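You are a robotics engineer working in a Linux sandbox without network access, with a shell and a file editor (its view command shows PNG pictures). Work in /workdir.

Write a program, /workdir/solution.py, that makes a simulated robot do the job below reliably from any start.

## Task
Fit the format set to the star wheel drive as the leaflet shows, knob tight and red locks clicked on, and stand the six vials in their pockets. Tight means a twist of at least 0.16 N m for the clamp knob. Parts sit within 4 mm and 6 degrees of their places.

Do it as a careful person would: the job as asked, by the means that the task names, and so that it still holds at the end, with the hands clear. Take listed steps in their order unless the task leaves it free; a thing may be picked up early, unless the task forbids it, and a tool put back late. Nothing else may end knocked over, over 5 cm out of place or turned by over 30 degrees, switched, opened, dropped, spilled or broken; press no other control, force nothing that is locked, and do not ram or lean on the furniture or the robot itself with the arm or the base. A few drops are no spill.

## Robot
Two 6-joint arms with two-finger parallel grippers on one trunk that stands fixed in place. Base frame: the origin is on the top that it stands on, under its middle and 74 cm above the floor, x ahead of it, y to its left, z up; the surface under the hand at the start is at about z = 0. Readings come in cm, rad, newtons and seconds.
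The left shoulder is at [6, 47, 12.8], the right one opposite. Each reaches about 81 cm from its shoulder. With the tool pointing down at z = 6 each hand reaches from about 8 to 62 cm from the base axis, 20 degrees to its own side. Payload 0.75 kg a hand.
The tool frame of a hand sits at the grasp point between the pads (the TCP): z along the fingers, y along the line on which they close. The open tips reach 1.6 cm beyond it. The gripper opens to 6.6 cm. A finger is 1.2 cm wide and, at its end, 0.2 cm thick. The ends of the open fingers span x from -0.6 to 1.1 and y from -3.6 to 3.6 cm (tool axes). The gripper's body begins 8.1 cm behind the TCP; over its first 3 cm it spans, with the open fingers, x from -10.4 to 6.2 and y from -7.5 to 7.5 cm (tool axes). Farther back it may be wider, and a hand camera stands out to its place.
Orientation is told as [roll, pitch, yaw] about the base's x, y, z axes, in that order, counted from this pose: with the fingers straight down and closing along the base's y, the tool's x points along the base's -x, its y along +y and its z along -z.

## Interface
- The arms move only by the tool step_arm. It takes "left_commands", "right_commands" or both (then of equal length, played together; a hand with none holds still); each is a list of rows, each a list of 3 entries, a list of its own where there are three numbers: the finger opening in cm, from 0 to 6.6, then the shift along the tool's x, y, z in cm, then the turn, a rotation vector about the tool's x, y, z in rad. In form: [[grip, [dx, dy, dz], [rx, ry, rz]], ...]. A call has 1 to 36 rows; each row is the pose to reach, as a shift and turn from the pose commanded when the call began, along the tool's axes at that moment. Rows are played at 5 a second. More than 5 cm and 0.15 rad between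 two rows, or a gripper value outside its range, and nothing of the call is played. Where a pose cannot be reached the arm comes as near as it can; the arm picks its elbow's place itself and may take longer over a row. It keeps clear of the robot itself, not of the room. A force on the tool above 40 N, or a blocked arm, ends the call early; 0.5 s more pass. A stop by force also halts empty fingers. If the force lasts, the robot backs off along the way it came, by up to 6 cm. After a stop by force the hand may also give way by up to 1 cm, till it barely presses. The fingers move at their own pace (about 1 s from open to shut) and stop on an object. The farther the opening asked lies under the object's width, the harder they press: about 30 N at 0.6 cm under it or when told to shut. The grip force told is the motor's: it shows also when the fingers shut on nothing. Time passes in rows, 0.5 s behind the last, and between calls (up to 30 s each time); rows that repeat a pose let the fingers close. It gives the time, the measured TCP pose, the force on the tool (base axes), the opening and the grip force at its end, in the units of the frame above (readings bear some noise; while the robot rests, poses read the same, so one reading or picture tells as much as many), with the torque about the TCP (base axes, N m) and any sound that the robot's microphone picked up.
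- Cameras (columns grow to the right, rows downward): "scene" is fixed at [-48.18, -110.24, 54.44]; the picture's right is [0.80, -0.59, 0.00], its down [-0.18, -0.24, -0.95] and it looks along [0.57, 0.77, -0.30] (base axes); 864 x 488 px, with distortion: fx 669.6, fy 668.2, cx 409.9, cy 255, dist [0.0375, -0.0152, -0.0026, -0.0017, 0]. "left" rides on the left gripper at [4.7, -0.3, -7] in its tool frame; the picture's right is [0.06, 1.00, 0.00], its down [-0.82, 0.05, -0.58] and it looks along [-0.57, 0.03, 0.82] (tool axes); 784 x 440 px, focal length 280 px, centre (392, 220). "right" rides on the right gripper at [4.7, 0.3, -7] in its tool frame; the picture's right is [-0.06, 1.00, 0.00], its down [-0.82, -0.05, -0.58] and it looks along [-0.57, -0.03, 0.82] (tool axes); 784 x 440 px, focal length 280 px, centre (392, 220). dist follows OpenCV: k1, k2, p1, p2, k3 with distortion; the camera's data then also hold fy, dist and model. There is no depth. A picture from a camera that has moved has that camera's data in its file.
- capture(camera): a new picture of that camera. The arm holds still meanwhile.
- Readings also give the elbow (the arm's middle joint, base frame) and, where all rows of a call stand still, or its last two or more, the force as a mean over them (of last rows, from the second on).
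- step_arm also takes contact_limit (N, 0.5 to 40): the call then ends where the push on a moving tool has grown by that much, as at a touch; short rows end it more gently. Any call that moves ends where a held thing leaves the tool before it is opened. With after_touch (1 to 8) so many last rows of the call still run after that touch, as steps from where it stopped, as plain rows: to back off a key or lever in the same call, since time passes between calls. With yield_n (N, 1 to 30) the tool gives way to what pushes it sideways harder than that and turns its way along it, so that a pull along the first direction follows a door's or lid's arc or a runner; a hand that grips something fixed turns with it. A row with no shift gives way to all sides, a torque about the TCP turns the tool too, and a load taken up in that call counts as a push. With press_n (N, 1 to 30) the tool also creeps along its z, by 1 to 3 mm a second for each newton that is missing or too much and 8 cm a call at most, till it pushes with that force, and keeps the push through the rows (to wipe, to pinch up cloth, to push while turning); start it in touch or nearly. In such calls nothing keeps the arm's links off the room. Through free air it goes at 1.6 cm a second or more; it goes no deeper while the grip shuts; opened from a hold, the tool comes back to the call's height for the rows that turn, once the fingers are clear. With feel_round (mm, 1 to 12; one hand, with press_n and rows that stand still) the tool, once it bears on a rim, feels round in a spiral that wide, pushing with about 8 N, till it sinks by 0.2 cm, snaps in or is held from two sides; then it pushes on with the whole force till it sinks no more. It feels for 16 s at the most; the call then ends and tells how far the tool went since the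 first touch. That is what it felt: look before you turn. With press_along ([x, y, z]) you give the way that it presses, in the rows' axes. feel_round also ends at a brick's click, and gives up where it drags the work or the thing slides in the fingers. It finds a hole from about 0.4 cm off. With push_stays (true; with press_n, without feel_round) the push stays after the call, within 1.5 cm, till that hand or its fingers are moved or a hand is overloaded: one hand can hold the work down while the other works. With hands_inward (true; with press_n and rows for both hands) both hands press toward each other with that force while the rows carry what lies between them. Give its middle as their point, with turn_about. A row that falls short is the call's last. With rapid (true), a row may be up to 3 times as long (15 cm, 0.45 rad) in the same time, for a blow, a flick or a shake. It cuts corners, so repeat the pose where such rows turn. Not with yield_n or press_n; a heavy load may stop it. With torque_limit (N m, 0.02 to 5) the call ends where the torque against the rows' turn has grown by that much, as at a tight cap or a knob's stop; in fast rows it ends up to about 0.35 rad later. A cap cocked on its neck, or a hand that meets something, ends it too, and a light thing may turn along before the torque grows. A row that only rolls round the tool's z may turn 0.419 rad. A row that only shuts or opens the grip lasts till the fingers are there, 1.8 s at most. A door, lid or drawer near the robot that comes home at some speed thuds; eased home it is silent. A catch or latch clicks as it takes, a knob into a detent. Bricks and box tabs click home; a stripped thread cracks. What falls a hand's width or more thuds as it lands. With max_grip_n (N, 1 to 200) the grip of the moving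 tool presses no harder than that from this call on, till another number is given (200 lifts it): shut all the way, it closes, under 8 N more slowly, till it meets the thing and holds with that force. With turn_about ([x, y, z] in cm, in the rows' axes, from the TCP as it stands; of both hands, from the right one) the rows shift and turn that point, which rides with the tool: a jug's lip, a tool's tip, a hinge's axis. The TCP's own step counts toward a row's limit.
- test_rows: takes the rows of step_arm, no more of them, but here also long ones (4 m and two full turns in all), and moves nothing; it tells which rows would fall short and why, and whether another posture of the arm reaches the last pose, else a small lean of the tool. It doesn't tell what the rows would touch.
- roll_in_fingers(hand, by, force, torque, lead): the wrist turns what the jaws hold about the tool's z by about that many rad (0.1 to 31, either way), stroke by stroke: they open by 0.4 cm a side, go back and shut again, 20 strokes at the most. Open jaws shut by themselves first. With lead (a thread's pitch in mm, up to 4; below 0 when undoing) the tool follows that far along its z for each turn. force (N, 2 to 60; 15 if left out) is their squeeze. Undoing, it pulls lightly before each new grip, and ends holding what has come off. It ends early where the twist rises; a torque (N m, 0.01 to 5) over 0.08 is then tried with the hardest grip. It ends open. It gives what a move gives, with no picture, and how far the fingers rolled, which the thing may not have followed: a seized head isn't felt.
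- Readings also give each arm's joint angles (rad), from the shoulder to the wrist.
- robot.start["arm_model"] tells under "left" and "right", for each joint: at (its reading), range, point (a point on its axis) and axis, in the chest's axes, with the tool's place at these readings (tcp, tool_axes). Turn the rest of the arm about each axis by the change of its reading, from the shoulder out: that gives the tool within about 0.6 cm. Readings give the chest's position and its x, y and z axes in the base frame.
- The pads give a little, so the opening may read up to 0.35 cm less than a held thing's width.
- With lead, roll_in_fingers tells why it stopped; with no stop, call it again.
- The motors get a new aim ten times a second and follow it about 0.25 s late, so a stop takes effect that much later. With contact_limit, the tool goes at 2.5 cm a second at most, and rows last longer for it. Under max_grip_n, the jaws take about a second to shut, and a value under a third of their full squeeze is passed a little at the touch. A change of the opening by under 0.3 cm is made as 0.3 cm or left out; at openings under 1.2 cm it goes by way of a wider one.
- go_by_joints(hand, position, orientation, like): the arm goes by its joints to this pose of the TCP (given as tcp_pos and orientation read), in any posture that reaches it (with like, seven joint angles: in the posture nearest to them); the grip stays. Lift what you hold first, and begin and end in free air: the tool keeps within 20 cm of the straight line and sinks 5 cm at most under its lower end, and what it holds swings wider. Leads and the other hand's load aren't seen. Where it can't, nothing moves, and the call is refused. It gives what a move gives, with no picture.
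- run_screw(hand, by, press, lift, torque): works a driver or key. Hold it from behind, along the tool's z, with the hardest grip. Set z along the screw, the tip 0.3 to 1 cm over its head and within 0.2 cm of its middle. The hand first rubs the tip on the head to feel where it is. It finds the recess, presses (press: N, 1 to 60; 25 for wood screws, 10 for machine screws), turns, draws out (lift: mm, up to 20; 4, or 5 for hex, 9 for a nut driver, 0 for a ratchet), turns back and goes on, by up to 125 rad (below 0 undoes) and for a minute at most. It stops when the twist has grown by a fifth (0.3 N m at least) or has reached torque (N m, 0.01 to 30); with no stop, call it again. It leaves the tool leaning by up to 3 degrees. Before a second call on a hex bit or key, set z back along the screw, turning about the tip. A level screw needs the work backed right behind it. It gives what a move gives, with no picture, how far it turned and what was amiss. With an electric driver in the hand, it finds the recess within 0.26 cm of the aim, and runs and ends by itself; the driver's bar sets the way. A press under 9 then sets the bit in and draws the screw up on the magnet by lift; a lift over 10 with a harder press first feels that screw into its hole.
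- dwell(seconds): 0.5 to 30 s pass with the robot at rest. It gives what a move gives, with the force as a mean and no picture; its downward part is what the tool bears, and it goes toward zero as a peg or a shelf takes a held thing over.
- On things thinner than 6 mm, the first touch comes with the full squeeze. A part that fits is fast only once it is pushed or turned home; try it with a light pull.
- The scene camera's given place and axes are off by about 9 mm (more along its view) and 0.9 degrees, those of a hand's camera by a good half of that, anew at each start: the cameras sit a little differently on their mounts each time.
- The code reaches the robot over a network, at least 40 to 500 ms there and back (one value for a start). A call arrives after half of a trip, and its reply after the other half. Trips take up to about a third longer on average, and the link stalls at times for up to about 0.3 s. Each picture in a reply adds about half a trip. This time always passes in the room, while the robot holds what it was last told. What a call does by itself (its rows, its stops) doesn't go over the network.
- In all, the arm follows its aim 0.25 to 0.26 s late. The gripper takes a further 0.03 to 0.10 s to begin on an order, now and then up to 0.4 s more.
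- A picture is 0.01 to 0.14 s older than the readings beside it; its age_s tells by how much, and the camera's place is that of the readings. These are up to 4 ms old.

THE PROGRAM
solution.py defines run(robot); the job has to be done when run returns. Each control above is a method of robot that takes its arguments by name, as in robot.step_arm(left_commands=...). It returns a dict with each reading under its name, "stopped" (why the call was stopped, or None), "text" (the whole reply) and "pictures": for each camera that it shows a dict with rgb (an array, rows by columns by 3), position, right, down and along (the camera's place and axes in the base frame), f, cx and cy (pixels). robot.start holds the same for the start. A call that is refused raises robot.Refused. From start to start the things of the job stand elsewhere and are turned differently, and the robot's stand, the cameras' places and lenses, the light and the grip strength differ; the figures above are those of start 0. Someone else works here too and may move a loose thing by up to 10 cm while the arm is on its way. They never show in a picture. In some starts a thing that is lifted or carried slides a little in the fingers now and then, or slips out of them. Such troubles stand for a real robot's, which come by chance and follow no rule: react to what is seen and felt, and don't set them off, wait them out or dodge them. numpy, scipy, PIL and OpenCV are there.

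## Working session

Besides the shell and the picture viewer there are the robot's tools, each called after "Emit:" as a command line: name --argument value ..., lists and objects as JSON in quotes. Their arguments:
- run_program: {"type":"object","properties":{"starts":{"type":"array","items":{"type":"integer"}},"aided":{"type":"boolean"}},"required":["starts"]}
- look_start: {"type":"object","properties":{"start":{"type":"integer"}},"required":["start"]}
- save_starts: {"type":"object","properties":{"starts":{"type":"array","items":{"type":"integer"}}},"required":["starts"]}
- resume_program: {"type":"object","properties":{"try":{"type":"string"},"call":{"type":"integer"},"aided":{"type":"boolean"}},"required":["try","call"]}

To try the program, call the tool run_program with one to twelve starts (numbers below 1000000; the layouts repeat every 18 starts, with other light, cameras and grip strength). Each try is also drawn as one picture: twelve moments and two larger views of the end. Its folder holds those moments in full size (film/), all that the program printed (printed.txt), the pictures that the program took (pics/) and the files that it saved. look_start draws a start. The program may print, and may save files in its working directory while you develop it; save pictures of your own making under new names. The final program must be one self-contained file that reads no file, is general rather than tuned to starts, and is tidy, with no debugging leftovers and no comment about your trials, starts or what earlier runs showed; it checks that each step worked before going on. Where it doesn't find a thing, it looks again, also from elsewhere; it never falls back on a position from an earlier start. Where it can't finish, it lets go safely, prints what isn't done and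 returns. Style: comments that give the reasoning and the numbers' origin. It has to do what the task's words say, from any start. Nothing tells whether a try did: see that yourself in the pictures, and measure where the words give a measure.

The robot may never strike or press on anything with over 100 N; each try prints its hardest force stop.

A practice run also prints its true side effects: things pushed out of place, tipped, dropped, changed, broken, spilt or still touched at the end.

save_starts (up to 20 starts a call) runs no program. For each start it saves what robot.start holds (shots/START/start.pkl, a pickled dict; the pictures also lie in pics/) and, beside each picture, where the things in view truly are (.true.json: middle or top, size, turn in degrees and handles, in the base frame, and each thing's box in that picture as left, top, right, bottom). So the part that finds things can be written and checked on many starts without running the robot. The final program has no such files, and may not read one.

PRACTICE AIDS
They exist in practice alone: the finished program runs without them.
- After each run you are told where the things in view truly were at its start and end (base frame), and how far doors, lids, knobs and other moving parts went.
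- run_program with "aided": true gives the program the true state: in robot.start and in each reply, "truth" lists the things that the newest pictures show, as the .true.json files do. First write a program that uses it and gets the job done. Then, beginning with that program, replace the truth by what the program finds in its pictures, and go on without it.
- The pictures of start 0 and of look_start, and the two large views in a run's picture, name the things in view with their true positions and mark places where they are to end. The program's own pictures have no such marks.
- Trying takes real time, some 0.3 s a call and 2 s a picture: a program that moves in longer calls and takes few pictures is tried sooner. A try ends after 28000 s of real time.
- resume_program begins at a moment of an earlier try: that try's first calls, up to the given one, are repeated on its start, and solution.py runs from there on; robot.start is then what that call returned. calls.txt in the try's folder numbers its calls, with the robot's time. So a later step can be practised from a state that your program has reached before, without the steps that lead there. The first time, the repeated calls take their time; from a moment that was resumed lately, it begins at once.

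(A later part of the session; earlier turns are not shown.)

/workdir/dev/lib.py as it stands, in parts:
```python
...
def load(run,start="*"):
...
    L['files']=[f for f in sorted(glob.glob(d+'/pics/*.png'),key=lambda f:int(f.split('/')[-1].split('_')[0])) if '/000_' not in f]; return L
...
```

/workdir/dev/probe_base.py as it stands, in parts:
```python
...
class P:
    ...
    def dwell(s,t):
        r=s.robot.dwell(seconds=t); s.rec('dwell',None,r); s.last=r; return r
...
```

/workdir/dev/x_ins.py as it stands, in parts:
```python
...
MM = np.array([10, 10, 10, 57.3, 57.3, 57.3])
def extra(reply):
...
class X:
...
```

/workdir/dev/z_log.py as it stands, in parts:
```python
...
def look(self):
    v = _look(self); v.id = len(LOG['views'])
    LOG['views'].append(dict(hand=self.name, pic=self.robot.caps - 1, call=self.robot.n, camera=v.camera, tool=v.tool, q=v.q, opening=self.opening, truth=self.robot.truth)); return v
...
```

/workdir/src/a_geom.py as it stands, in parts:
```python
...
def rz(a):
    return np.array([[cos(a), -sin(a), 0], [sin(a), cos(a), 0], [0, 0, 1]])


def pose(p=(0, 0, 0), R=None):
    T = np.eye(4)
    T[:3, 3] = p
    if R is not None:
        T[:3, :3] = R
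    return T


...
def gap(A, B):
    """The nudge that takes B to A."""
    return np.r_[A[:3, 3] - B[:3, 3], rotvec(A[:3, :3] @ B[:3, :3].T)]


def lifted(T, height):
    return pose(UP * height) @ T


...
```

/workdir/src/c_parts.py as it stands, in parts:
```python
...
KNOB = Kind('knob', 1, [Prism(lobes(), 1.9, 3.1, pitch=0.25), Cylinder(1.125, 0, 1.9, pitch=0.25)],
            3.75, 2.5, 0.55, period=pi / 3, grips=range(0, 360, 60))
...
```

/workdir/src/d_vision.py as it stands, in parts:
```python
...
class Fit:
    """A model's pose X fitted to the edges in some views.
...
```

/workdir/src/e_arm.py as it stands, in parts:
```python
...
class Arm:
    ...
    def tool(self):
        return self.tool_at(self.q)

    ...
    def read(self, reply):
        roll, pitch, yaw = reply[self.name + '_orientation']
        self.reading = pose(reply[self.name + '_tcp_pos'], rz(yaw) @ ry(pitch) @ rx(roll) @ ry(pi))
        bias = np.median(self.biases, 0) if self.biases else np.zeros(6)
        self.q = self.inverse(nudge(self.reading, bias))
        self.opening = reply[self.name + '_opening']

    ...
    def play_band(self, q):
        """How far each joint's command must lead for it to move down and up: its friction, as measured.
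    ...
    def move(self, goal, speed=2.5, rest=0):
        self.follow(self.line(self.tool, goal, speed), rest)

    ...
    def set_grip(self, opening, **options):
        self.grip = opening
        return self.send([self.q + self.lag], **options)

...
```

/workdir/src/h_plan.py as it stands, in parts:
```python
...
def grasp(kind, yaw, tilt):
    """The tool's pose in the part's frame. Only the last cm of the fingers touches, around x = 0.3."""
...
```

```bash
cd /workdir; cat dev/build.sh dev/x_base.py dev/x_ins.py dev/z_log.py dev/lib.py dev/sim.py dev/plot.py
```

```text
#!/bin/bash
# usage: build.sh experiment.py  -> solution.py with logging
cd /workdir; cat src/[a-y]_*.py ${1:+dev/$1} dev/z_log.py > solution.py; python3 -m py_compile solution.py
def go(arm, T, rest=1):
    arm.follow(arm.swing(arm.q, arm.joints_for(T)), rest)
def park(arm): go(arm, pose(arm.shoulder + [26, 0, 13], tool_turn(0)))
def azimuth(arm, p): return heading(np.asarray(p)[:2] - arm.shoulder[:2])
def calibrate(arms, cal):
    for arm in arms: park(arm)
    for arm in arms:
        for k, (d, yaw, tilt, row) in enumerate([(36, -.4, .1, 100), (30, 0, .3, 90), (24, .6, .25, 120), (24, -1.0, .0, 90), (22, -.5, .45, 110), (22, .1, .15, 70), (28, .9, 0, 130), (26, -1.3, .35, 100)]):
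            c = np.array([34, 0, 1.2]) if cal.place is None else cal.drive[:3, 3] + UP * 2
            yaw = azimuth(arm, c) - arm.side * yaw
            while True:
                T = viewpoint(arm, c, d, yaw, tilt, row)
                if arm.reaches(T): break
                tilt += .05; row += 6; yaw += .1 * wrap(azimuth(arm, c) - yaw)
            go(arm, T); v = arm.look()
            cal.add_fingers(v); v.tool = arm.tool_at(v.q); v.camera = v.tool @ arm.mount(); v.block_fingers(v.tool, arm.opening)
            if cal.place is None: poses = [pose([x, y, 0], rz(a)) for x in np.arange(22, 46, .7) for y in np.arange(-12, 12, .7) for a in np.arange(-.3, .31, .05)]
            elif k < 2: poses = [nudge(cal.drive, np.r_[x, y, 0, 0, 0, a]) for x in np.arange(-6, 6, .6) for y in np.arange(-6, 6, .6) for a in np.arange(-.15, .16, .05)]
            else: poses = [nudge(cal.drive, np.r_[x, y, 0, 0, 0, a]) for x in np.arange(-1.2, 1.21, .3) for y in np.arange(-1.2, 1.21, .3) for a in (-.03, 0, .03)]
            f = max((Fit([v], PLATE, X, [1.5] * 3 + [.05] * 3, spreads=(6, 4, 3, 3, 2, 1.5, 1)) for X in best_places(v, PLATE, poses, 4, 12 if k < 2 else 4)), key=lambda f: f.quality)
            if f.quality > .6: cal.add_drive(v, f)
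        park(arm)
    print(cal.place, len(cal.sightings))
    LOG['cal'] = (cal.place, [a.errors for a in arms])

NAMES={'bronze thrust ring':RING,'thick steel washer':WASHER,'star wheel':WHEEL,'curved guide':GUIDE,'clamp knob':KNOB,'quick lock':LOCK,'test vial':VIAL}
def truth_things(th):
    out=[]
    for t in th:
        if t['name'] not in NAMES: continue
        k=NAMES[t['name']]; X=pose([*t['centre'][:2],t['foot_top_z'][0]],rz(np.radians(t['yaw'])))
        if k is GUIDE: X=X@pose([1.75,0,0])
        out.append(Thing(k,X))
    return out
def seats(D):
    r=[(RING,D@pose([0,0,1.2]),5.9,8.5),(WHEEL,D@pose([0,0,2]),5.9,8.5),(WHEEL,D@pose([0,0,4.2]),5.9,8.5),(WASHER,D@pose([0,0,6.4]),8.5,8.5),(KNOB,D@pose([0,0,7.2]),8.5,8.5)]
    r+=[(GUIDE,D@pose([0,s*GUIDE_CIRCLE,2.8],rz(s*pi/2)),5.38,5.38) for s in(1,-1)]+[(LOCK,D@pose([*p,4.2]),5.38,5.38) for p in POSTS]
    return r+[(VIAL,D@pose([*polar(POCKET_CIRCLE,np.radians([a]))[0],1.2]),5,5) for a in(45,90,135,-45,-90,-135)]
MM = np.array([10, 10, 10, 57.3, 57.3, 57.3])
def extra(reply):
    return ' | '.join(l for l in reply['text'].split('\n') if not l.startswith(('time_s', 'left_', 'right_', 'chest', 'left joints allow', 'right joints allow', 'truth')))
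class X:
    def __init__(s, robot):
        s.robot = robot; s.arms = [Arm(robot, 'left'), Arm(robot, 'right')]; s.cal = Calibration(s.arms); s.active = None
        s.bench = Bench(s.arms, s.cal)
    def begin(s):
        calibrate(s.arms, s.cal); b = s.bench; b.leaflet = b.drive @ pose([16.5, 0, 0]); b.board = b.drive @ pose([4.5, 36.5, 0])
        b.things = truth_things(s.robot.start['truth'])
    def travel(s, arm, goal, rise=0.0):
        if s.active not in (None, arm):
            o = s.active; s.active = None; s.travel(o, pose(o.shoulder + [26, 0, 13], tool_turn(0)))
        s.active = arm
        path = way_to(arm, s.bench.bodies(arm.load), goal, rise)
        if path is None: raise Trouble('no way')
        arm.follow(path, 1)
    def take(s, t, m):
        arm, kind = m.arm, t.kind; G = grasp(kind, m.yaw, m.tilt); arm.grip = OPEN
        s.travel(arm, lifted(t.X @ G, 6)); v = arm.look(); rng = np.arange(-1.5, 1.51, .2)
        poses = [nudge(t.X, np.r_[x, y, 0, 0, 0, a]) for x in rng for y in rng for a in ((-.04, 0, .04) if kind in (WHEEL, GUIDE) else np.arange(-.5, .55, .1) if kind is KNOB else (0,))]
        f = max((Fit([v], kind.model, P, [.5, .5, .1, .005, .005, .1 if kind.period else .001], s.bench.screens(t)) for P in best_places(v, kind.model, poses, 3, 4)), key=lambda f: f.quality)
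        print(' seen q %.2f' % f.quality, f.count, gap(f.X, t.X) * MM); t.X = f.X; T = t.X @ G
        arm.grip = jaw_opening(kind); arm.move(lifted(T, .1), 1.5, 1); e0 = gap(arm.tool, T) * MM; n = s.robot.n
        ok = arm.settle(T, (0, 0, 1.2), across=.12, height=.12, turn=.02, tries=3); print(' down', e0, ok, s.robot.n - n, gap(arm.tool, T) * MM)
        before = arm.tool; r = arm.set_grip(0); print(' shut', arm.opening, r[arm.name + '_grip_force'], gap(arm.tool, before) * MM, extra(r))
        arm.load, arm.hold = t, inv(arm.tool) @ t.X
    def check_hold(s, arm):
        v = arm.look(); t = arm.load
        f = Fit([v], t.kind.model, v.tool @ arm.hold, [.2, .1, .2, .02, .1, .03 if t.kind.period else .001], axes=v.tool[:3, :3])
        H = inv(v.tool) @ f.X; print(' hold q %.2f' % f.quality, f.count, gap(H, arm.hold) * MM, 'y %.2f' % apply(H, UP * t.kind.hold)[1], 'open', arm.opening); arm.hold = H
    def state(s, arm, goal, r, tag):
        print(' ', tag, 't', r['time_s'], gap(arm.tool @ arm.hold, goal) * MM, 'F', np.array(r[arm.name + '_ft_force']), 'open', arm.opening, extra(r))
def go(arm, T, rest=1):
    arm.follow(arm.swing(arm.q, arm.joints_for(T)), rest)
def park(arm): go(arm, pose(arm.shoulder + [26, 0, 13], tool_turn(0)))
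def azimuth(arm, p): return heading(np.asarray(p)[:2] - arm.shoulder[:2])
def calibrate(arms, cal):
    for arm in arms: park(arm)
    for arm in arms:
        for k, (d, yaw, tilt, row) in enumerate([(36, -.4, .1, 100), (30, 0, .3, 90), (24, .6, .25, 120), (24, -1.0, .0, 90), (22, -.5, .45, 110), (22, .1, .15, 70), (28, .9, 0, 130), (26, -1.3, .35, 100)]):
            c = np.array([34, 0, 1.2]) if cal.place is None else cal.drive[:3, 3] + UP * 2
            yaw = azimuth(arm, c) - arm.side * yaw
            while True:
                T = viewpoint(arm, c, d, yaw, tilt, row)
                if arm.reaches(T): break
                tilt += .05; row += 6; yaw += .1 * wrap(azimuth(arm, c) - yaw)
            go(arm, T); v = arm.look()
            cal.add_fingers(v); v.tool = arm.tool_at(v.q); v.camera = v.tool @ arm.mount(); v.block_fingers(v.tool, arm.opening)
            if cal.place is None: poses = [pose([x, y, 0], rz(a)) for x in np.arange(22, 46, .7) for y in np.arange(-12, 12, .7) for a in np.arange(-.3, .31, .05)]
            elif k < 2: poses = [nudge(cal.drive, np.r_[x, y, 0, 0, 0, a]) for x in np.arange(-6, 6, .6) for y in np.arange(-6, 6, .6) for a in np.arange(-.15, .16, .05)]
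            else: poses = [nudge(cal.drive, np.r_[x, y, 0, 0, 0, a]) for x in np.arange(-1.2, 1.21, .3) for y in np.arange(-1.2, 1.21, .3) for a in (-.03, 0, .03)]
            f = max((Fit([v], PLATE, X, [1.5] * 3 + [.05] * 3, spreads=(6, 4, 3, 3, 2, 1.5, 1)) for X in best_places(v, PLATE, poses, 4, 12 if k < 2 else 4)), key=lambda f: f.quality)
            if f.quality > .6: cal.add_drive(v, f)
        park(arm)
    print(cal.place, len(cal.sightings))
    LOG['cal'] = (cal.place, [a.errors for a in arms])

NAMES={'bronze thrust ring':RING,'thick steel washer':WASHER,'star wheel':WHEEL,'curved guide':GUIDE,'clamp knob':KNOB,'quick lock':LOCK,'test vial':VIAL}
def truth_things(th):
    out=[]
    for t in th:
        if t['name'] not in NAMES: continue
        k=NAMES[t['name']]; X=pose([*t['centre'][:2],t['foot_top_z'][0]],rz(np.radians(t['yaw'])))
        if k is GUIDE: X=X@pose([1.75,0,0])
        out.append(Thing(k,X))
    return out
def seats(D):
    r=[(RING,D@pose([0,0,1.2]),5.9,8.5),(WHEEL,D@pose([0,0,2]),5.9,8.5),(WHEEL,D@pose([0,0,4.2]),5.9,8.5),(WASHER,D@pose([0,0,6.4]),8.5,8.5),(KNOB,D@pose([0,0,7.2]),8.5,8.5)]
    r+=[(GUIDE,D@pose([0,s*GUIDE_CIRCLE,2.8],rz(s*pi/2)),5.38,5.38) for s in(1,-1)]+[(LOCK,D@pose([*p,4.2]),5.38,5.38) for p in POSTS]
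    return r+[(VIAL,D@pose([*polar(POCKET_CIRCLE,np.radians([a]))[0],1.2]),5,5) for a in(45,90,135,-45,-90,-135)]
MM = np.array([10, 10, 10, 57.3, 57.3, 57.3])
def extra(reply):
    return ' | '.join(l for l in reply['text'].split('\n') if not l.startswith(('time_s', 'left_', 'right_', 'chest', 'left joints allow', 'right joints allow', 'truth', 'stops so far')))
class X:
    def __init__(s, robot):
        s.robot = robot; s.arms = [Arm(robot, 'left'), Arm(robot, 'right')]; s.cal = Calibration(s.arms); s.active = None
        s.bench = Bench(s.arms, s.cal)
    def begin(s):
        calibrate(s.arms, s.cal); b = s.bench; b.leaflet = b.drive @ pose([16.5, 0, 0]); b.board = b.drive @ pose([4.5, 36.5, 0])
        b.things = truth_things(s.robot.start['truth'])
    def travel(s, arm, goal, rise=0.0):
        if s.active not in (None, arm):
            o = s.active; s.active = None; s.travel(o, pose(o.shoulder + [26, 0, 13], tool_turn(0)))
        s.active = arm
        path = way_to(arm, s.bench.bodies(arm.load), goal, rise)
        if path is None: raise Trouble('no way')
        arm.follow(path, 1)
    def take(s, t, m):
        arm, kind = m.arm, t.kind; G = grasp(kind, m.yaw, m.tilt); arm.grip = OPEN
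        s.travel(arm, lifted(t.X @ G, 6)); v = arm.look(); rng = np.arange(-1.5, 1.51, .2)
        poses = [nudge(t.X, np.r_[x, y, 0, 0, 0, a]) for x in rng for y in rng for a in ((-.04, 0, .04) if kind in (WHEEL, GUIDE) else np.arange(-.5, .55, .1) if kind is KNOB else (0,))]
        f = max((Fit([v], kind.model, P, [.5, .5, .1, .005, .005, .1 if kind.period else .001], s.bench.screens(t)) for P in best_places(v, kind.model, poses, 3, 4)), key=lambda f: f.quality)
        print(' seen q %.2f' % f.quality, f.count, gap(f.X, t.X) * MM); t.X = f.X; T = t.X @ G
        arm.grip = jaw_opening(kind); arm.move(lifted(T, -.2 if kind in (RING, WASHER, WHEEL, GUIDE) else 0), 1.5, 1); print(' down', gap(arm.tool, T) * MM)
        before = arm.tool; r = arm.set_grip(0); print(' shut', arm.opening, r[arm.name + '_grip_force'], gap(arm.tool, before) * MM, extra(r))
        arm.load, arm.hold = t, inv(arm.tool) @ t.X
    def check_hold(s, arm):
        v = arm.look(); t = arm.load
        f = Fit([v], t.kind.model, v.tool @ arm.hold, [.2, .1, .2, .02, .1, .03 if t.kind.period else .001], axes=v.tool[:3, :3])
        H = inv(v.tool) @ f.X; print(' hold q %.2f' % f.quality, f.count, gap(H, arm.hold) * MM, 'y %.2f' % apply(H, UP * t.kind.hold)[1], 'open', arm.opening); arm.hold = H
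    def state(s, arm, goal, r, tag):
        print(' ', tag, 't', r['time_s'], gap(arm.tool @ arm.hold, goal) * MM, 'F', np.array(r[arm.name + '_ft_force']), 'open', arm.opening, extra(r))
def rub(arm, reach, rows, twist=0.0):
    q = arm.q + arm.lag; r = norm((arm.tool[:3, 3] - arm.shoulder)[:2]); cmds = []
    for k in range(1, rows + 1):
        t = k / rows; d = np.zeros(6); d[0] = 1.6 * reach / r * sin(2 * pi * t) * (k < rows)
        d[4] = (1.6 * reach / 21 + .004) * [0, 1, 1, 0, -1, -1][k % 6] * (k < rows); d[5] = twist * sin(2 * pi * k / 9.) * (k < rows); cmds.append(q + d)
    lag = arm.lag; q0 = arm.q; rep = arm.send(cmds); return rep
def descend(arm, T, speed):
    path = arm.line(arm.tool, T, speed); begin = arm.q; lag = arm.lag; cmds = []; at = begin
    for q in path:
        low, high = arm.play_band(q); moved = q - at; lag = np.where(moved > .001, high, np.where(moved < -.001, low, lag)); at = np.where(abs(moved) > .001, q, at); cmds.append(q + lag)
    return arm.send(cmds)
def run(robot):
    s = X(robot); s.begin(); b = s.bench; LOG['snap'] = []
    for kind, goal, entry, clear in seats(b.drive):
        if not b.loose(kind): continue
        LOG['snap'].append((robot.n, [(t.kind.name, t.X, t.fitted) for t in b.things]))
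        rise = clear + .8 - goal[2, 3]; mt = .01 if kind is KNOB else .7
        m, t = min([(Planner(s.arms, b, t).move(t.X, goal, rise, mt), t) for t in b.loose(kind)], key=lambda m: m[0].cost if m[0] else 1e9)
        if not m:
            m = Planner(s.arms, b, t).stopover(goal, rise, mt); arm = m.arm; print(kind.name, 'relay', arm.name, m.goal[:3, 3]); s.take(t, m)
            s.travel(arm, lifted(m.goal, 3) @ inv(arm.hold), 4); s.check_hold(arm); descend(arm, lifted(m.goal, -.2) @ inv(arm.hold), 1.)
            arm.set_grip(jaw_opening(kind)); arm.load = None; t.X = m.goal; arm.lag = np.clip(arm.lag, *arm.play_band(arm.q)); arm.move(lifted(arm.tool, 6))
            m = Planner(s.arms, b, t).move(t.X, goal, rise, mt)
        arm = m.arm; print(kind.name, arm.name, 'tilt %.0f' % (m.tilt * 57.3), 'call', robot.n); s.take(t, m); goal = m.goal
        s.travel(arm, lifted(goal, rise + .7) @ inv(arm.hold), 4); s.check_hold(arm); height = lambda: (arm.tool @ arm.hold)[2, 3]
        at = lambda z: lifted(goal, z - goal[2, 3]) @ inv(arm.hold)
        for attempt in range(3):
            arm.move(at(entry + .4), 1.5, 1); print('  hover', gap(arm.tool @ arm.hold, at(entry + .4) @ arm.hold) * MM)
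            r = descend(arm, at(entry - .6), .4); s.state(arm, lifted(goal, entry - goal[2, 3]), r, 'touch')
            for reach, rows in ((.2, 18), (.35, 36)):
                if height() < entry - .25: break
                r = rub(arm, reach, rows, .02 * (kind in (GUIDE, WHEEL))); s.state(arm, lifted(goal, entry - goal[2, 3]), r, 'rub')
            if height() < entry - .25 or kind in (KNOB, LOCK): break
            arm.move(at(entry + 1.5), 1.5, 1); s.check_hold(arm)
        if kind is KNOB:
            for k in range(4):
                r = robot.roll_in_fingers(hand=arm.name, by=12.5, lead=1.25, torque=.25); arm.read(r); arm.lag = np.clip(arm.lag, *arm.play_band(arm.q)); s.state(arm, goal, r, 'roll'); arm.grip = arm.opening
                v = arm.look(); fs = [Fit([v], KNOB.model, lifted(goal, z) @ pose(R=rz(a)), [.05, .05, .3, .01, .01, .2]) for z in (0, .5, 1) for a in (0, .35, .7)]; f = max(fs, key=lambda f: f.quality); print('  knob', f.quality, gap(f.X, goal) * MM)
                if 'twist' in r['text']: break
        else:
            r = descend(arm, at(goal[2, 3] - .4), .7); s.state(arm, goal, r, 'seat')
            if kind is LOCK:
                for k in range(4):
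                    if 'click' in r['text']: break
                    r = arm.send([arm.joints_for(lifted(arm.tool_at(arm.q + arm.lag), -.3 * (j + 1))) for j in range(3)]); s.state(arm, goal, r, 'push')
                s.check_hold(arm); r = descend(arm, arm.tool, 1)
        arm.set_grip(jaw_opening(kind)); arm.load = None; t.X = goal; t.fitted = True; arm.lag = np.clip(arm.lag, *arm.play_band(arm.q))
        arm.move(lifted(arm.tool, rise + 1), 2, 1); v = arm.look(); f = Fit([v], kind.model, goal, [.1, .1, .2, .02, .02, .02], b.screens(t)); print('  check q %.2f' % f.quality, f.count, gap(f.X, goal) * MM)


# ---- development logging
import pickle, time, traceback
LOG = dict(calls=[], fits=[], views=[], notes=[])
class Logged:
    def __init__(s, robot):
        s._r = robot; s.start = robot.start; s.Refused = robot.Refused; s.n = 0; s.caps = 0; s.truth = robot.start.get('truth')
        LOG['start'] = s.strip(robot.start)
    def strip(s, r):
        r = dict(r); r['pictures'] = {c: {k: v for k, v in p.items() if k != 'rgb'} for c, p in r.get('pictures', {}).items()}; return r
    def __getattr__(s, name):
        def call(**k):
            r = getattr(s._r, name)(**k); s.n += 1; s.caps += len(r.get('pictures', {}))
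            if r.get('truth') and r.get('pictures'): s.truth = r['truth']
            LOG['calls'].append((name, k, s.strip(r)))
            if r.get('stopped'): print('   [call', s.n, name, 'stopped:', r['stopped'], ']')
            return r
        return call
_look = Arm.look
def look(self):
    v = _look(self); v.id = len(LOG['views'])
    LOG['views'].append(dict(hand=self.name, pic=self.robot.caps - 1, call=self.robot.n, camera=v.camera, tool=v.tool, q=v.q, opening=self.opening, truth=self.robot.truth)); return v
Arm.look = look
_fit = Fit.__init__
def fit_init(self, views, model, guess, sigma, *a, **k):
    _fit(self, views, model, guess, sigma, *a, **k)
    name = next((n for n, m in globals().items() if m is model or (isinstance(m, Kind) and m.model is model)), None)
    if name and all(hasattr(v, 'id') for v in views):
        LOG['fits'].append(dict(views=[v.id for v in views], cams=[v.camera for v in views], model=name, guess=guess, sigma=sigma, X=self.X, q=self.quality, n=self.count))
Fit.__init__ = fit_init
_run = run
def run(robot):
    import builtins; out = open('out.txt', 'w'); globals()['print'] = lambda *a, **k: builtins.print(*a, file=out, flush=True)
    np.set_printoptions(precision=1, suppress=True, linewidth=200, formatter={'float': lambda x: '%.1f' % x})
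    t = time.time(); r = Logged(robot); globals()['ROBOT'] = r
    try:
        _run(r)
    except Exception:
        print(traceback.format_exc()[-1500:])
    finally:
        pickle.dump(LOG, open('log.pkl', 'wb')); builtins.print('real', round(time.time() - t), 's; cpu', round(time.process_time()), 'calls', r.n, 'pics', r.caps)
import glob,pickle,time,json
exec(''.join(open(f).read() for f in sorted(glob.glob('/workdir/src/[a-y]_*.py'))))
from plot import *
np.set_printoptions(precision=3,suppress=True,linewidth=170)
def campose(p):
    R=np.array([p['right'],p['down'],p['along']]).T; u,s,vt=np.linalg.svd(R); return pose(p['position'],u@vt)
def overlay(v,items,z=2,crop=None,size=None):
    im=cv2.resize(v.rgb[:,:,::-1],None,fx=z,fy=z,interpolation=cv2.INTER_CUBIC)
    for k,(model,X) in enumerate(items):
        E=visible_edges(model,X,v.eye); uv=v.project(apply(X,E[:,:3]))
        for p in uv[v.shows(uv)]: cv2.circle(im,tuple(np.round((p+.5)*z-.5).astype(int).tolist()),1,[(0,255,255),(255,0,255),(0,255,0)][k%3],-1)
    if crop is not None:
        c=v.project(crop)*z; w,h=size; im=cv2.getRectSubPix(im,(w,h),(float(c[0]),float(c[1])))
    return im
def load(run,start="*"):
    d=glob.glob(f'/workdir/runs/{run:03d}_start{start}')[0]; L=pickle.load(open(d+'/log.pkl','rb')); L['dir']=d
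    L['files']=[f for f in sorted(glob.glob(d+'/pics/*.png'),key=lambda f:int(f.split('/')[-1].split('_')[0])) if '/000_' not in f]; return L
def getview(L,i,camera=None):
    m=L['views'][i]; rgb=cv2.imread(L['files'][m['pic']])[:,:,::-1]
    p=L['start']['pictures'][m['hand']]; v=View(dict(rgb=rgb,f=p['f'],cx=p['cx'],cy=p['cy']),m['camera']); v.block_fingers(m['tool'],m['opening']); v.tool=m['tool']; v.meta=m
    if camera is not None: v.camera=camera
    return v

class Fake:
    def __init__(s,start): s.start=start
from lib import *
NAMES={'bronze thrust ring':RING,'thick steel washer':WASHER,'star wheel':WHEEL,'curved guide':GUIDE,'clamp knob':KNOB,'quick lock':LOCK,'test vial':VIAL}
DR={0:(28,-4),5:(28,-4),3:(33,1),8:(33,1),14:(33,1),15:(33,1),10:(38,6)}
def truth_things(th):
    out=[]
    for t in th:
        k=NAMES[t['name']]; X=pose([*t['centre'][:2],t['foot_top_z'][0]],rz(np.radians(t['yaw'])))
        if k is GUIDE: X=X@pose([1.75,0,0])
        out.append(Thing(k,X)); out[-1].t=t
    return out
def world(s):
    S=pickle.load(open(f'/workdir/shots/{s}/start.pkl','rb')); arms=[Arm(Fake(S),h) for h in('left','right')]; cal=Calibration(arms); cal.place=np.r_[DR.get(s,(38,-4)),0.]
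    b=Bench(arms,cal); b.leaflet=b.drive@pose([16.5,0,0]); b.board=b.drive@pose([4.5,36.5,0]); th=[]
    for c in ('scene','left','right'):
        T=json.load(open(f'/workdir/shots/{s}/pics/000_{c}.true.json')); T=T if isinstance(T,list) else T['things']
        th+=[t for t in T if t['name'] in NAMES and not any(t['centre']==u['centre'] for u in th)]
    b.things=truth_things(th); return arms,b
def seats(D):
    r=[(RING,D@pose([0,0,1.2]),7.8,.7),(WHEEL,D@pose([0,0,2]),7,.7),(WHEEL,D@pose([0,0,4.2]),4.8,.7),(WASHER,D@pose([0,0,6.4]),2.6,.7),(KNOB,D@pose([0,0,7.2]),1.8,0.01)]
    r+=[(GUIDE,D@pose([0,s*GUIDE_CIRCLE,2.8],rz(s*pi/2)),3.2,.7) for s in(1,-1)]+[(LOCK,D@pose([*p,4.2]),2,.7) for p in POSTS]
    return r+[(VIAL,D@pose([*polar(POCKET_CIRCLE,np.radians([a]))[0],1.2]),5,.7) for a in(45,90,135,-45,-90,-135)]
if __name__=='__main__':
  import sys
  for s in map(int,sys.argv[1:]):
    arms,b=world(s); t0=time.time(); line=[]
    for kind,goal,rise,mt in seats(b.drive):
        if not b.loose(kind): continue
        ms=[(Planner(arms,b,t).move(t.X,goal,rise,mt),t) for t in b.loose(kind)]; m,t=min(ms,key=lambda m:m[0].cost if m[0] else 1e9); txt=''
        if not m:
            m=Planner(arms,b,t).stopover(goal,rise,mt)
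            if m: txt='via%s%.0f(%.0f,%.0f)'%(m.arm.name[0],m.tilt*57.3,*m.goal[:2,3]); t.X=m.goal; m=Planner(arms,b,t).move(t.X,goal,rise,mt)
        line.append(kind.name[:4]+':'+txt+('%s%.0f/%.0f'%(m.arm.name[0].upper(),m.tilt*57.3,m.cost) if m else 'NONE')); t.X=goal; t.fitted=True
    print(s,'%.0fs'%(time.time()-t0),' '.join(line))
import numpy as np, cv2
def panel(series,w=330,h=240,title=''):
    im=np.full((h,w,3),255,np.uint8)
    xs=np.concatenate([np.asarray(s[0],float) for s in series]);ys=np.concatenate([np.asarray(s[1],float) for s in series])
    x0,x1,y0,y1=xs.min(),xs.max()+1e-9,ys.min(),ys.max()+1e-9
    X=lambda x:int(10+(x-x0)/(x1-x0)*(w-20));Y=lambda y:int(h-15-(y-y0)/(y1-y0)*(h-35))
    if x0<0<x1: cv2.line(im,(X(0),0),(X(0),h),(200,200,200))
    if y0<0<y1: cv2.line(im,(0,Y(0)),(w,Y(0)),(200,200,200))
    cols=[(200,0,0),(0,0,220),(0,150,0),(0,140,255),(160,0,160),(0,0,0)]
    for k,s in enumerate(series):
        for x,y in zip(s[0],s[1]): cv2.circle(im,(X(x),Y(y)),2,cols[k%6],-1)
    cv2.putText(im,f'{title} y[{y0:.3g},{y1:.3g}]',(2,12),0,.42,(0,0,0),1,cv2.LINE_AA);cv2.putText(im,f'x[{x0:.3g},{x1:.3g}]',(2,h-3),0,.42,(0,0,0),1,cv2.LINE_AA)
    cv2.rectangle(im,(0,0),(w-1,h-1),(0,0,0));return im
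def grid(ims,n,path=None):
    ims=list(ims)
    while len(ims)%n: ims.append(np.zeros_like(ims[0]))
    m=np.vstack([np.hstack(ims[i:i+n]) for i in range(0,len(ims),n)])
    if path: cv2.imwrite(path,m)
    return m
```

View /workdir/start0/pics/000_scene.png

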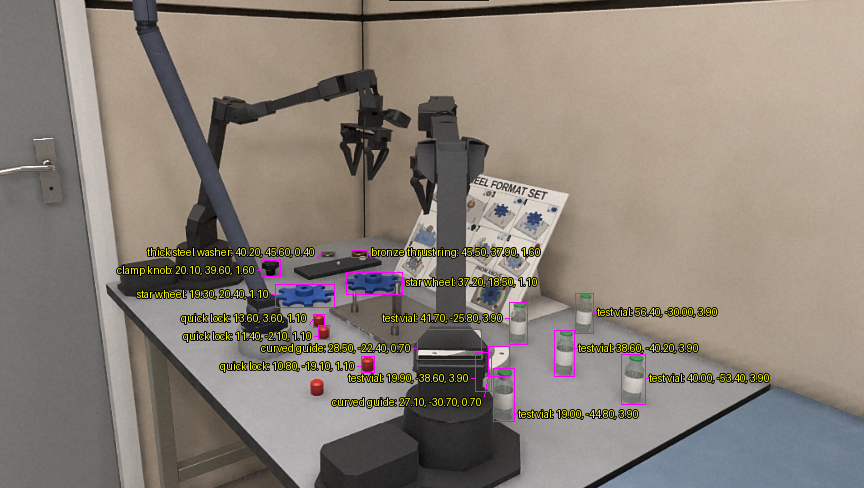

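```bash
cd /workdir; cat runs/010_start2/out.txt | cut -c1-400; ls runs/010_start2 runs/010_start2/film | head -40
```

```text
[37.8 -4.1 0.0] 16
bronze ring left tilt 20 call 36
 seen q 0.85 109 [-5.9 -0.7 -0.2 0.1 0.1 -0.0]
 down [0.1 -0.6 1.1 -0.1 -0.3 -0.1]
 shut 4.32 20.5 [0.2 -0.1 -0.0 0.0 -0.0 0.1] 
 hold q 0.81 90 [0.4 0.1 -1.2 -0.2 0.7 0.0] y -0.01 open 4.32
  hover [-0.7 0.8 -2.7 0.0 0.4 -0.1]
  touch t 94.6 [0.6 0.2 -4.8 0.2 0.0 0.2] F [1.5 -1.4 5.4] open 4.32 
  seat t 96.8 [0.3 -0.5 1.1 0.1 -0.2 -0.1] F [3.3 -4.4 14.3] open 4.32 
  check q 0.85 87 [0.4 -0.1 0.7 0.2 0.1 -0.0]
star wheel left tilt 20 call 48
 seen q 0.73 189 [-3.7 -0.1 0.3 0.1 -0.2 0.5]
 down [1.3 -0.8 -0.6 0.3 -0.1 0.2]
 shut 4.12 20.6 [-0.3 -1.0 0.0 -0.3 -0.1 -0.1] 
 hold q 0.63 162 [-1.4 0.6 0.2 0.0 0.1 0.2] y -0.01 open 4.12
  hover [-0.5 0.3 -4.9 0.3 0.1 -0.0]
  touch t 115.3 [-0.6 0.6 -7.5 0.4 0.2 0.1] F [1.6 -3.6 4.3] open 4.12 
  seat t 117.3 [0.0 -0.6 0.5 -0.2 -0.1 0.1] F [3.6 -6.7 12.8] open 4.12 
  check q 0.70 170 [0.5 0.2 0.7 -0.1 -0.3 0.3]
star wheel right tilt 20 call 60
 seen q 0.66 178 [-3.2 -1.6 1.3 0.0 0.0 0.1]
 down [0.6 0.0 -1.0 -0.1 -0.0 -0.2]
 shut 4.12 21.6 [-0.3 0.7 -0.1 0.3 -0.2 0.1] 
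 hold q 0.56 137 [-1.6 -0.1 0.4 -0.0 -0.5 0.0] y 0.00 open 4.12
  hover [0.6 1.2 -1.5 -0.3 -0.0 0.4]
  touch t 147.0 [0.4 1.5 1.4 0.7 -0.4 -0.1] F [3.8 3.6 15.3] open 4.12 
  rub t 151.3 [-0.1 -0.5 -8.1 0.2 -0.0 -0.2] F [-7.2 -7.9 -1.4] open 4.12 
  seat t 152.5 [0.4 0.7 1.0 0.4 -0.1 -0.4] F [4.1 1.2 14.5] open 4.12 
  check q 0.61 175 [-0.2 -0.2 1.3 0.3 0.1 -0.9]
washer left tilt 20 call 75
 seen q 0.80 103 [-5.8 -1.5 -0.5 0.0 -0.0 -0.0]
 down [1.1 -0.5 0.7 -0.0 -0.2 -0.3]
   [call 80 step_arm stopped: stopped in row 1 (left hand): the force on the tool passed its limit at 40 N (the readings are from after the stop); the commanded pose is now the measured one ]
 shut 4.56 0.0 [2.0 -0.1 0.4 -0.2 -0.4 0.4] stopped in row 1 (left hand): the force on the tool passed its limit at 40 N (the readings are from after the stop); the commanded pose is now the measured one
 hold q 0.73 77 [0.6 3.1 -0.6 0.1 0.5 0.0] y -0.02 open 3.44
  hover [-0.7 1.2 -1.3 0.2 0.2 0.2]
  touch t 179.6 [-0.3 -0.9 -1.1 -0.0 0.1 0.0] F [1.8 -1.0 4.4] open 3.44 
  rub t 183.9 [-0.3 -0.8 -7.8 0.0 0.0 -0.3] F [3.3 -5.2 3.0] open 3.44 
  seat t 185.1 [-0.1 -0.6 0.7 -0.0 -0.2 -0.3] F [0.9 -1.6 8.0] open 3.44 
  check q 0.74 98 [-0.2 0.1 1.7 -0.3 -0.4 0.0]
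knob relay left [21.5 -1.0 0.0]
 seen q 0.76 78 [-5.5 0.4 0.4 -0.0 -0.2 0.9]
 down [0.7 0.1 -1.5 0.1 0.1 -0.1]
 shut 4.08 20.7 [-0.4 0.2 -2.3 0.1 -0.2 0.4] 
 hold q 0.58 59 [-0.1 0.2 0.3 0.6 -0.9 3.8] y -0.02 open 4.04
knob right tilt 0 call 98
 seen q 0.82 77 [3.6 -2.1 0.2 0.1 -0.1 -1.5]
 down [-1.8 -2.1 -2.8 -0.9 0.1 -0.3]
 shut 4.04 21.4 [0.3 -0.2 -0.7 0.2 0.3 0.0] 
 hold q 0.80 57 [-1.0 0.1 -0.5 -0.0 -1.4 -0.1] y -0.00 open 4.04
  hover [-0.7 0.8 0.3 0.3 0.1 -0.1]
  touch t 231.1 [-0.1 -0.3 -4.4 -0.2 -0.1 -0.1] F [9.5 10.0 18.0] open 4.04 
   [call 108 roll_in_fingers stopped: the arm has no room for the strokes ]
  roll t 262.3 [-1.8 -3.1 10.7 4.4 7.1 178.6] F [3.0 5.4 2.2] open 4.04 fingers rolled: 2.845 | strokes: 5 | stopped: the arm has no room for the strokes
  knob 0.7048819058366863 [0.1 0.2 8.5 -0.5 0.5 20.9]
   [call 110 roll_in_fingers stopped: the arm has no room for the strokes ]
  roll t 288.4 [-2.8 -4.6 8.6 5.4 7.3 178.5] F [8.2 12.3 6.8] open 4.08 fingers rolled: 0.052 | strokes: 3 | stopped: the arm has no room for the strokes
  knob 0.714732750872053 [-0.0 0.1 8.4 -0.4 0.5 20.5]
   [call 112 roll_in_fingers stopped: the arm has no room for the strokes ]
  roll t 312.8 [-3.2 -5.0 6.6 5.5 7.2 178.3] F [1.3 3.5 0.9] open 4.04 fingers rolled: 0.052 | strokes: 3 | stopped: the arm has no room for the strokes
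  knob 0.6671129358069291 [-0.2 0.3 8.6 -0.5 0.5 19.8]
   [call 114 roll_in_fingers stopped: the arm has no room for the strokes ]
  roll t 337.5 [-3.7 -5.5 5.8 6.3 6.8 178.2] F [-0.7 2.2 -0.2] open 4.04 fingers rolled: 0.052 | strokes: 3 | stopped: the arm has no room for the strokes
  knob 0.6863333123784227 [-0.1 0.2 8.6 -0.4 0.5 19.5]
  check q 0.19 83 [-0.0 0.3 3.4 -0.1 0.1 0.6]
guide relay right [12.5 -1.0 0.0]
Traceback (most recent call last):
  File "solution.py", line 1184, in run
    _run(r)
    ~~~~^^^
  File "solution.py", line 1118, in run
    m = Planner(s.arms, b, t).stopover(goal, rise, mt); arm = m.arm; print(kind.name, 'relay', arm.name, m.goal[:3, 3]); s.take(t, m)
                                                                                                                         ~~~~~~^^^^^^
  File "solution.py", line 1086, in take
    s.travel(arm, lifted(t.X @ G, 6)); v = arm.look(); rng = np.arange(-1.5, 1.51, .2)
    ~~~~~~~~^^^^^^^^^^^^^^^^^^^^^^^^^
  File "solution.py", line 1082, in travel
    if path is None: raise Trouble('no way')
                     ^^^^^^^^^^^^^^^^^^^^^^^
<run_path>.Trouble: no way

runs/010_start2:
calls.txt
film
film.png
log.pkl
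out.txt
pics
printed.txt
solution.py

runs/010_start2/film:
00_0s.png
01_22s.png
02_48s.png
03_61s.png
04_81s.png
05_104s.png
06_127s.png
07_153s.png
08_180s.png
09_204s.png
10_288s.png
11_340s.png
```

```bash
cd /workdir; cat runs/010_start2/printed.txt | cut -c1-600; sed -n 95,116p runs/010_start2/calls.txt | cut -c1-220; cd dev; python3 -c "
from lib import *
L=load(10)
for i in (105,106,107,109): 
    n,k,r=L['calls'][i]; print(n,{a:(b if 'commands' not in a else len(b)) for a,b in k.items()}); print(r['text'][:1500]); print()
print(L['start']['arm_model']['right']['range'])
"
```

```text
real 199 s; cpu 12 calls 118 pics 37
95 204.1 s capture
96 205.6 s step_arm
97 206.6 s step_arm
98 207.9 s step_arm
99 214.5 s step_arm
100 221.0 s step_arm
101 221.1 s capture
102 223.3 s step_arm
103 224.8 s step_arm
104 228.3 s step_arm
105 228.4 s capture
106 229.7 s step_arm
107 231.1 s step_arm
108 262.3 s roll_in_fingers
109 262.4 s capture
110 288.4 s roll_in_fingers
111 288.6 s capture
112 312.8 s roll_in_fingers
113 312.9 s capture
114 337.5 s roll_in_fingers
115 337.7 s capture
116 338.8 s step_arm
step_arm {'right_commands': 3}
time_s: 229.7
left_tcp_pos: [32.15, 47.62, 25.42]
left_orientation: [0.005, -0.023, 0.065]
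left_ft_force: [5.5, -0.4, 1.4]
left_ft_torque: [-0.06, -0.12, 0.03]
left_opening: 5.36
left_grip_force: 0.1
left_joint angles: [-0.019, -0.333, 0.0, 1.827, -0.005, 1.627, 0.044]
left_elbow: [1.81, 46.91, 43.1]
right_tcp_pos: [37.62, -4.28, 12.23]
right_orientation: [0.074, 0.025, 1.011]
right_ft_force: [-8.6, -11.2, -0.9]
right_ft_torque: [-0.2, 0.22, 0.03]
right_opening: 4.04
right_grip_force: 20.7
right_joint angles: [0.908, 0.693, 0.0, 0.874, 0.07, 1.606, -0.101]
right_elbow: [20.6, -28.29, 32.11]
right joints allow a turn about the tool's z of: [3.142, -2.967]
chest position: [-0.02, -0.01, 12.8]
chest axes: [[1.0, 0.0, 0.0], [0.0, 1.0, 0.0], [0.0, 0.0, 1.0]]
stops so far: 1, the hardest at 40 N

step_arm {'right_commands': 4}
time_s: 231.1
left_tcp_pos: [32.14, 47.62, 25.42]
left_orientation: [0.005, -0.023, 0.065]
left_ft_force: [4.8, -1.0, 0.1]
left_ft_torque: [-0.04, -0.11, 0.02]
left_opening: 5.36
left_grip_force: 0.0
left_joint angles: [-0.019, -0.333, 0.0, 1.827, -0.005, 1.627, 0.044]
left_elbow: [1.81, 46.91, 43.1]
right_tcp_pos: [37.66, -4.36, 11.35]
right_orientation: [0.066, 0.031, 1.009]
right_ft_force: [9.5, 10.0, 18.0]
right_ft_torque: [-0.48, 0.26, 0.05]
right_opening: 4.04
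right_grip_force: 21.1
right_joint angles: [0.909, 0.7, 0.0, 0.894, 0.063, 1.587, -0.099]
right_elbow: [20.71, -28.2, 31.91]
right joints allow a turn about the tool's z of: [3.142, -2.967]
chest position: [-0.02, -0.01, 12.8]
chest axes: [[1.0, 0.0, 0.0002], [0.0, 1.0, 0.0], [-0.0002, 0.0, 1.0]]
stops so far: 1, the hardest at 40 N

roll_in_fingers {'hand': 'right', 'by': 12.5, 'lead': 1.25, 'torque': 0.25}
time_s: 262.3
left_tcp_pos: [32.03, 47.65, 25.57]
left_orientation: [0.005, -0.026, 0.065]
left_ft_force: [2.6, -0.5, -0.7]
left_ft_torque: [0.0, -0.02, -0.02]
left_opening: 5.36
left_grip_force: 0.1
left_joint angles: [-0.021, -0.339, 0.0, 1.829, -0.005, 1.627, 0.044]
left_elbow: [1.61, 46.9, 43.09]
right_tcp_pos: [37.97, -3.92, 11.53]
right_orientation: [-0.072, -0.045, -2.149]
right_ft_force: [3.0, 5.4, 2.2]
right_ft_torque: [-0.14, 0.11, 0.02]
right_opening: 4.04
right_grip_force: 12.3
right_joint angles: [0.908, 0.742, 0.0, 0.812, 0.068, 1.639, 3.06]
right_elbow: [21.21, -27.6, 30.91]
chest position: [-0.02, -0.01, 12.8]
chest axes: [[1.0, 0.0, 0.0], [0.0, 1.0, 0.0], [0.0, 0.0, 1.0]]
stops so far: 1, the hardest at 40 N
fingers rolled: 2.845
strokes: 5
stopped: the arm has no room for the strokes

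roll_in_fingers {'hand': 'right', 'by': 12.5, 'lead': 1.25, 'torque': 0.25}
time_s: 288.4
left_tcp_pos: [32.0, 47.66, 25.58]
left_orientation: [0.005, -0.028, 0.065]
left_ft_force: [1.2, 0.8, 0.4]
left_ft_torque: [-0.01, -0.01, 0.02]
left_opening: 5.36
left_grip_force: 0.1
left_joint angles: [-0.021, -0.342, 0.0, 1.829, -0.007, 1.627, 0.044]
left_elbow: [1.61, 46.9, 43.09]
right_tcp_pos: [37.91, -4.05, 11.32]
right_orientation: [-0.08, -0.052, -2.15]
right_ft_force: [8.2, 12.3, 6.8]
right_ft_torque: [-0.28, 0.24, 0.1]
right_opening: 4.08
right_grip_force: 12.6
right_joint angles: [0.904, 0.742, 0.0, 0.82, 0.075, 1.639, 3.058]
right_elbow: [21.21, -27.6, 30.91]
chest position: [-0.02, -0.01, 12.8]
chest axes: [[1.0, 0.0, 0.0], [0.0, 1.0, 0.0], [0.0, 0.0, 1.0]]
stops so far: 1, the hardest at 40 N
fingers rolled: 0.052
strokes: 3
stopped: the arm has no room for the strokes

[[-3.05433, 3.05433], [-1.81514, 1.22173], [0.0, 0.0], [0.03491, 3.10669], [-3.05433, 3.05433], [-1.8326, 2.19911], [-3.05433, 3.05433]]
```

```bash
cd /workdir/dev; cat > mkres.py <<'E'
# usage: mkres.py run start  -> prints RESUME = {...} for probes that begin in the middle of a try
import sys,base64
from lib import *
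L=load(int(sys.argv[1]),sys.argv[2]); S=L['start']
d=dict(arm_model=S['arm_model'],cal=L['cal'],snap=L.get('snap'))
print('import pickle,base64\nRESUME=pickle.loads(base64.b64decode(%r))'%base64.b64encode(pickle.dumps(d)).decode())
E
python3 mkres.py 10 2 > /tmp/res.py
sed -n '/^NAMES=/,/^def run/p' x_ins.py | sed '$d' > /tmp/common.py
cat > /tmp/probe.py <<'E'
def run(robot):
    robot.start = dict(robot.start, arm_model=RESUME['arm_model']); s = X(robot); s.cal.place = RESUME['cal'][0]
    for a, e in zip(s.arms, RESUME['cal'][1]): a.errors = e
    arm = s.arms[1]; arm.grip = 0; goal = s.bench.drive @ pose([0, 0, 7.2]); arm.lag = np.clip(arm.lag, *arm.play_band(arm.q))
    def show(tag, r): print(tag, 't', r['time_s'], 'q5 %.3f' % arm.q[5], 'tcp', (arm.tool[:3, 3] - goal[:3, 3]) * 10, 'F', np.array(r['right_ft_force']), 'T', r['right_ft_torque'], 'open', arm.opening, r['right_grip_force'], extra(r))
    def see(z):
        v = arm.look(); fs = [Fit([v], KNOB.model, lifted(goal, z + dz) @ pose(R=rz(a)), [.05, .05, .3, .01, .01, .2]) for dz in (-.2, .1) for a in (0, .26, .52, .78)]; f = max(fs, key=lambda f: f.quality)
        print('  knob q %.2f' % f.quality, gap(f.X, goal) * MM); return f.X
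    def roll(by, step, dz=0, **k):
        n = int(abs(by) / step) + 1; rows = [[float(arm.grip), [0, 0, dz * (i + 1) / n], [0, 0, by * (i + 1) / n]] for i in range(n)]
        r = robot.step_arm(right_commands=rows, **k); arm.read(r); return r
    K = see(.85)
    show('roll', roll(2.5, .3, torque_limit=.25)); K = see(K[2, 3] - 7.2)
    for k in range(12):
        show('open', arm.set_grip(5.6)); arm.lag = np.clip(arm.lag, *arm.play_band(arm.q))
        show('back', roll(-5.236, .4))
        K = see(K[2, 3] - 7.2); T = min((K @ grasp(KNOB, a, 0) for a in KNOB.grips), key=lambda T: norm(gap(T, arm.tool)[3:]))
        arm.move(T, 1, 1); print('  miss', gap(arm.tool, T) * MM)
        show('shut', arm.set_grip(0))
        r = roll(5.236, .3, .3, torque_limit=.25); show('roll', r)
        if r['stopped']: break
    show('dwell', robot.dwell(seconds=1))
    show('open', arm.set_grip(5.6)); K = see(K[2, 3] - 7.3)
E
cat /tmp/res.py /tmp/common.py /tmp/probe.py > x_knob.py; ./build.sh x_knob.py
```

```text
(no output)
```

Emit:
resume_program --try "010_start2" --call 107 --aided true

```text
start 2: the program ran to its end; ended at 319 s after 48 calls; force stops 1, the hardest at 40 N; side effects: none; picture: runs/011_start2/film.png
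truly, at the start (base frame, cm): bronze thrust ring middle [43.2, 42.1, 0.4], turned -165.0 degrees; thick steel washer middle [27.2, 38.7, 0.4], turned -161.0 degrees; star wheel middle [19.5, 14.0, 1.1], turned -90.0 degrees; star wheel middle [47.2, 18.5, 1.1], turned -110.0 degrees; curved guide middle [35.3, -22.2, 0.7], turned -99.0 degrees; curved guide middle [38.0, -30.2, 0.7], turned -90.0 degrees; test vial middle [17.7, -25.7, 3.9], turned 82.0 degrees; test vial middle [52.1, -49.2, 3.9], turned -69.0 degrees; test vial middle [53.5, -40.8, 3.9], turned -94.0 degrees; test vial middle [38.3, -44.6, 3.9], turned -137.0 degrees; test vial middle [16.0, -32.8, 3.9], turned -154.0 degrees; test vial middle [54.0, -29.5, 3.9], turned -113.0 degrees; clamp knob middle [56.9, 37.9, 1.6], turned 157.0 degrees; quick lock middle [51.6, -0.7, 1.1], turned -47.0 degrees; quick lock middle [50.0, 6.7, 1.1], turned -44.0 degrees; quick lock middle [18.4, -16.8, 1.1], turned 162.0 degrees
truly, at the end (base frame, cm): bronze thrust ring middle [38.0, -4.0, 1.6], turned -149.0 degrees; thick steel washer middle [38.0, -4.1, 6.8], turned -128.0 degrees; star wheel middle [38.0, -4.0, 5.3], turned -91.0 degrees; star wheel middle [38.0, -4.0, 3.1], turned -90.0 degrees; curved guide middle [35.3, -22.2, 0.7], turned -99.0 degrees; curved guide middle [38.0, -30.2, 0.7], turned -90.0 degrees; test vial middle [17.7, -25.7, 3.9], turned 82.0 degrees; test vial middle [52.1, -49.2, 3.9], turned -69.0 degrees; test vial middle [53.5, -40.8, 3.9], turned -94.0 degrees; test vial middle [38.3, -44.6, 3.9], turned -137.0 degrees; test vial middle [16.0, -32.8, 3.9], turned -154.0 degrees; test vial middle [54.0, -29.5, 3.9], turned -113.0 degrees; clamp knob middle [38.0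, -4.0, 8.9], turned 133.0 degrees; quick lock middle [51.6, -0.7, 1.1], turned -47.0 degrees; quick lock middle [50.0, 6.7, 1.1], turned -44.0 degrees; quick lock middle [18.4, -16.8, 1.1], turned 162.0 degrees
real 53 s; cpu 1 calls 48 pics 10
```

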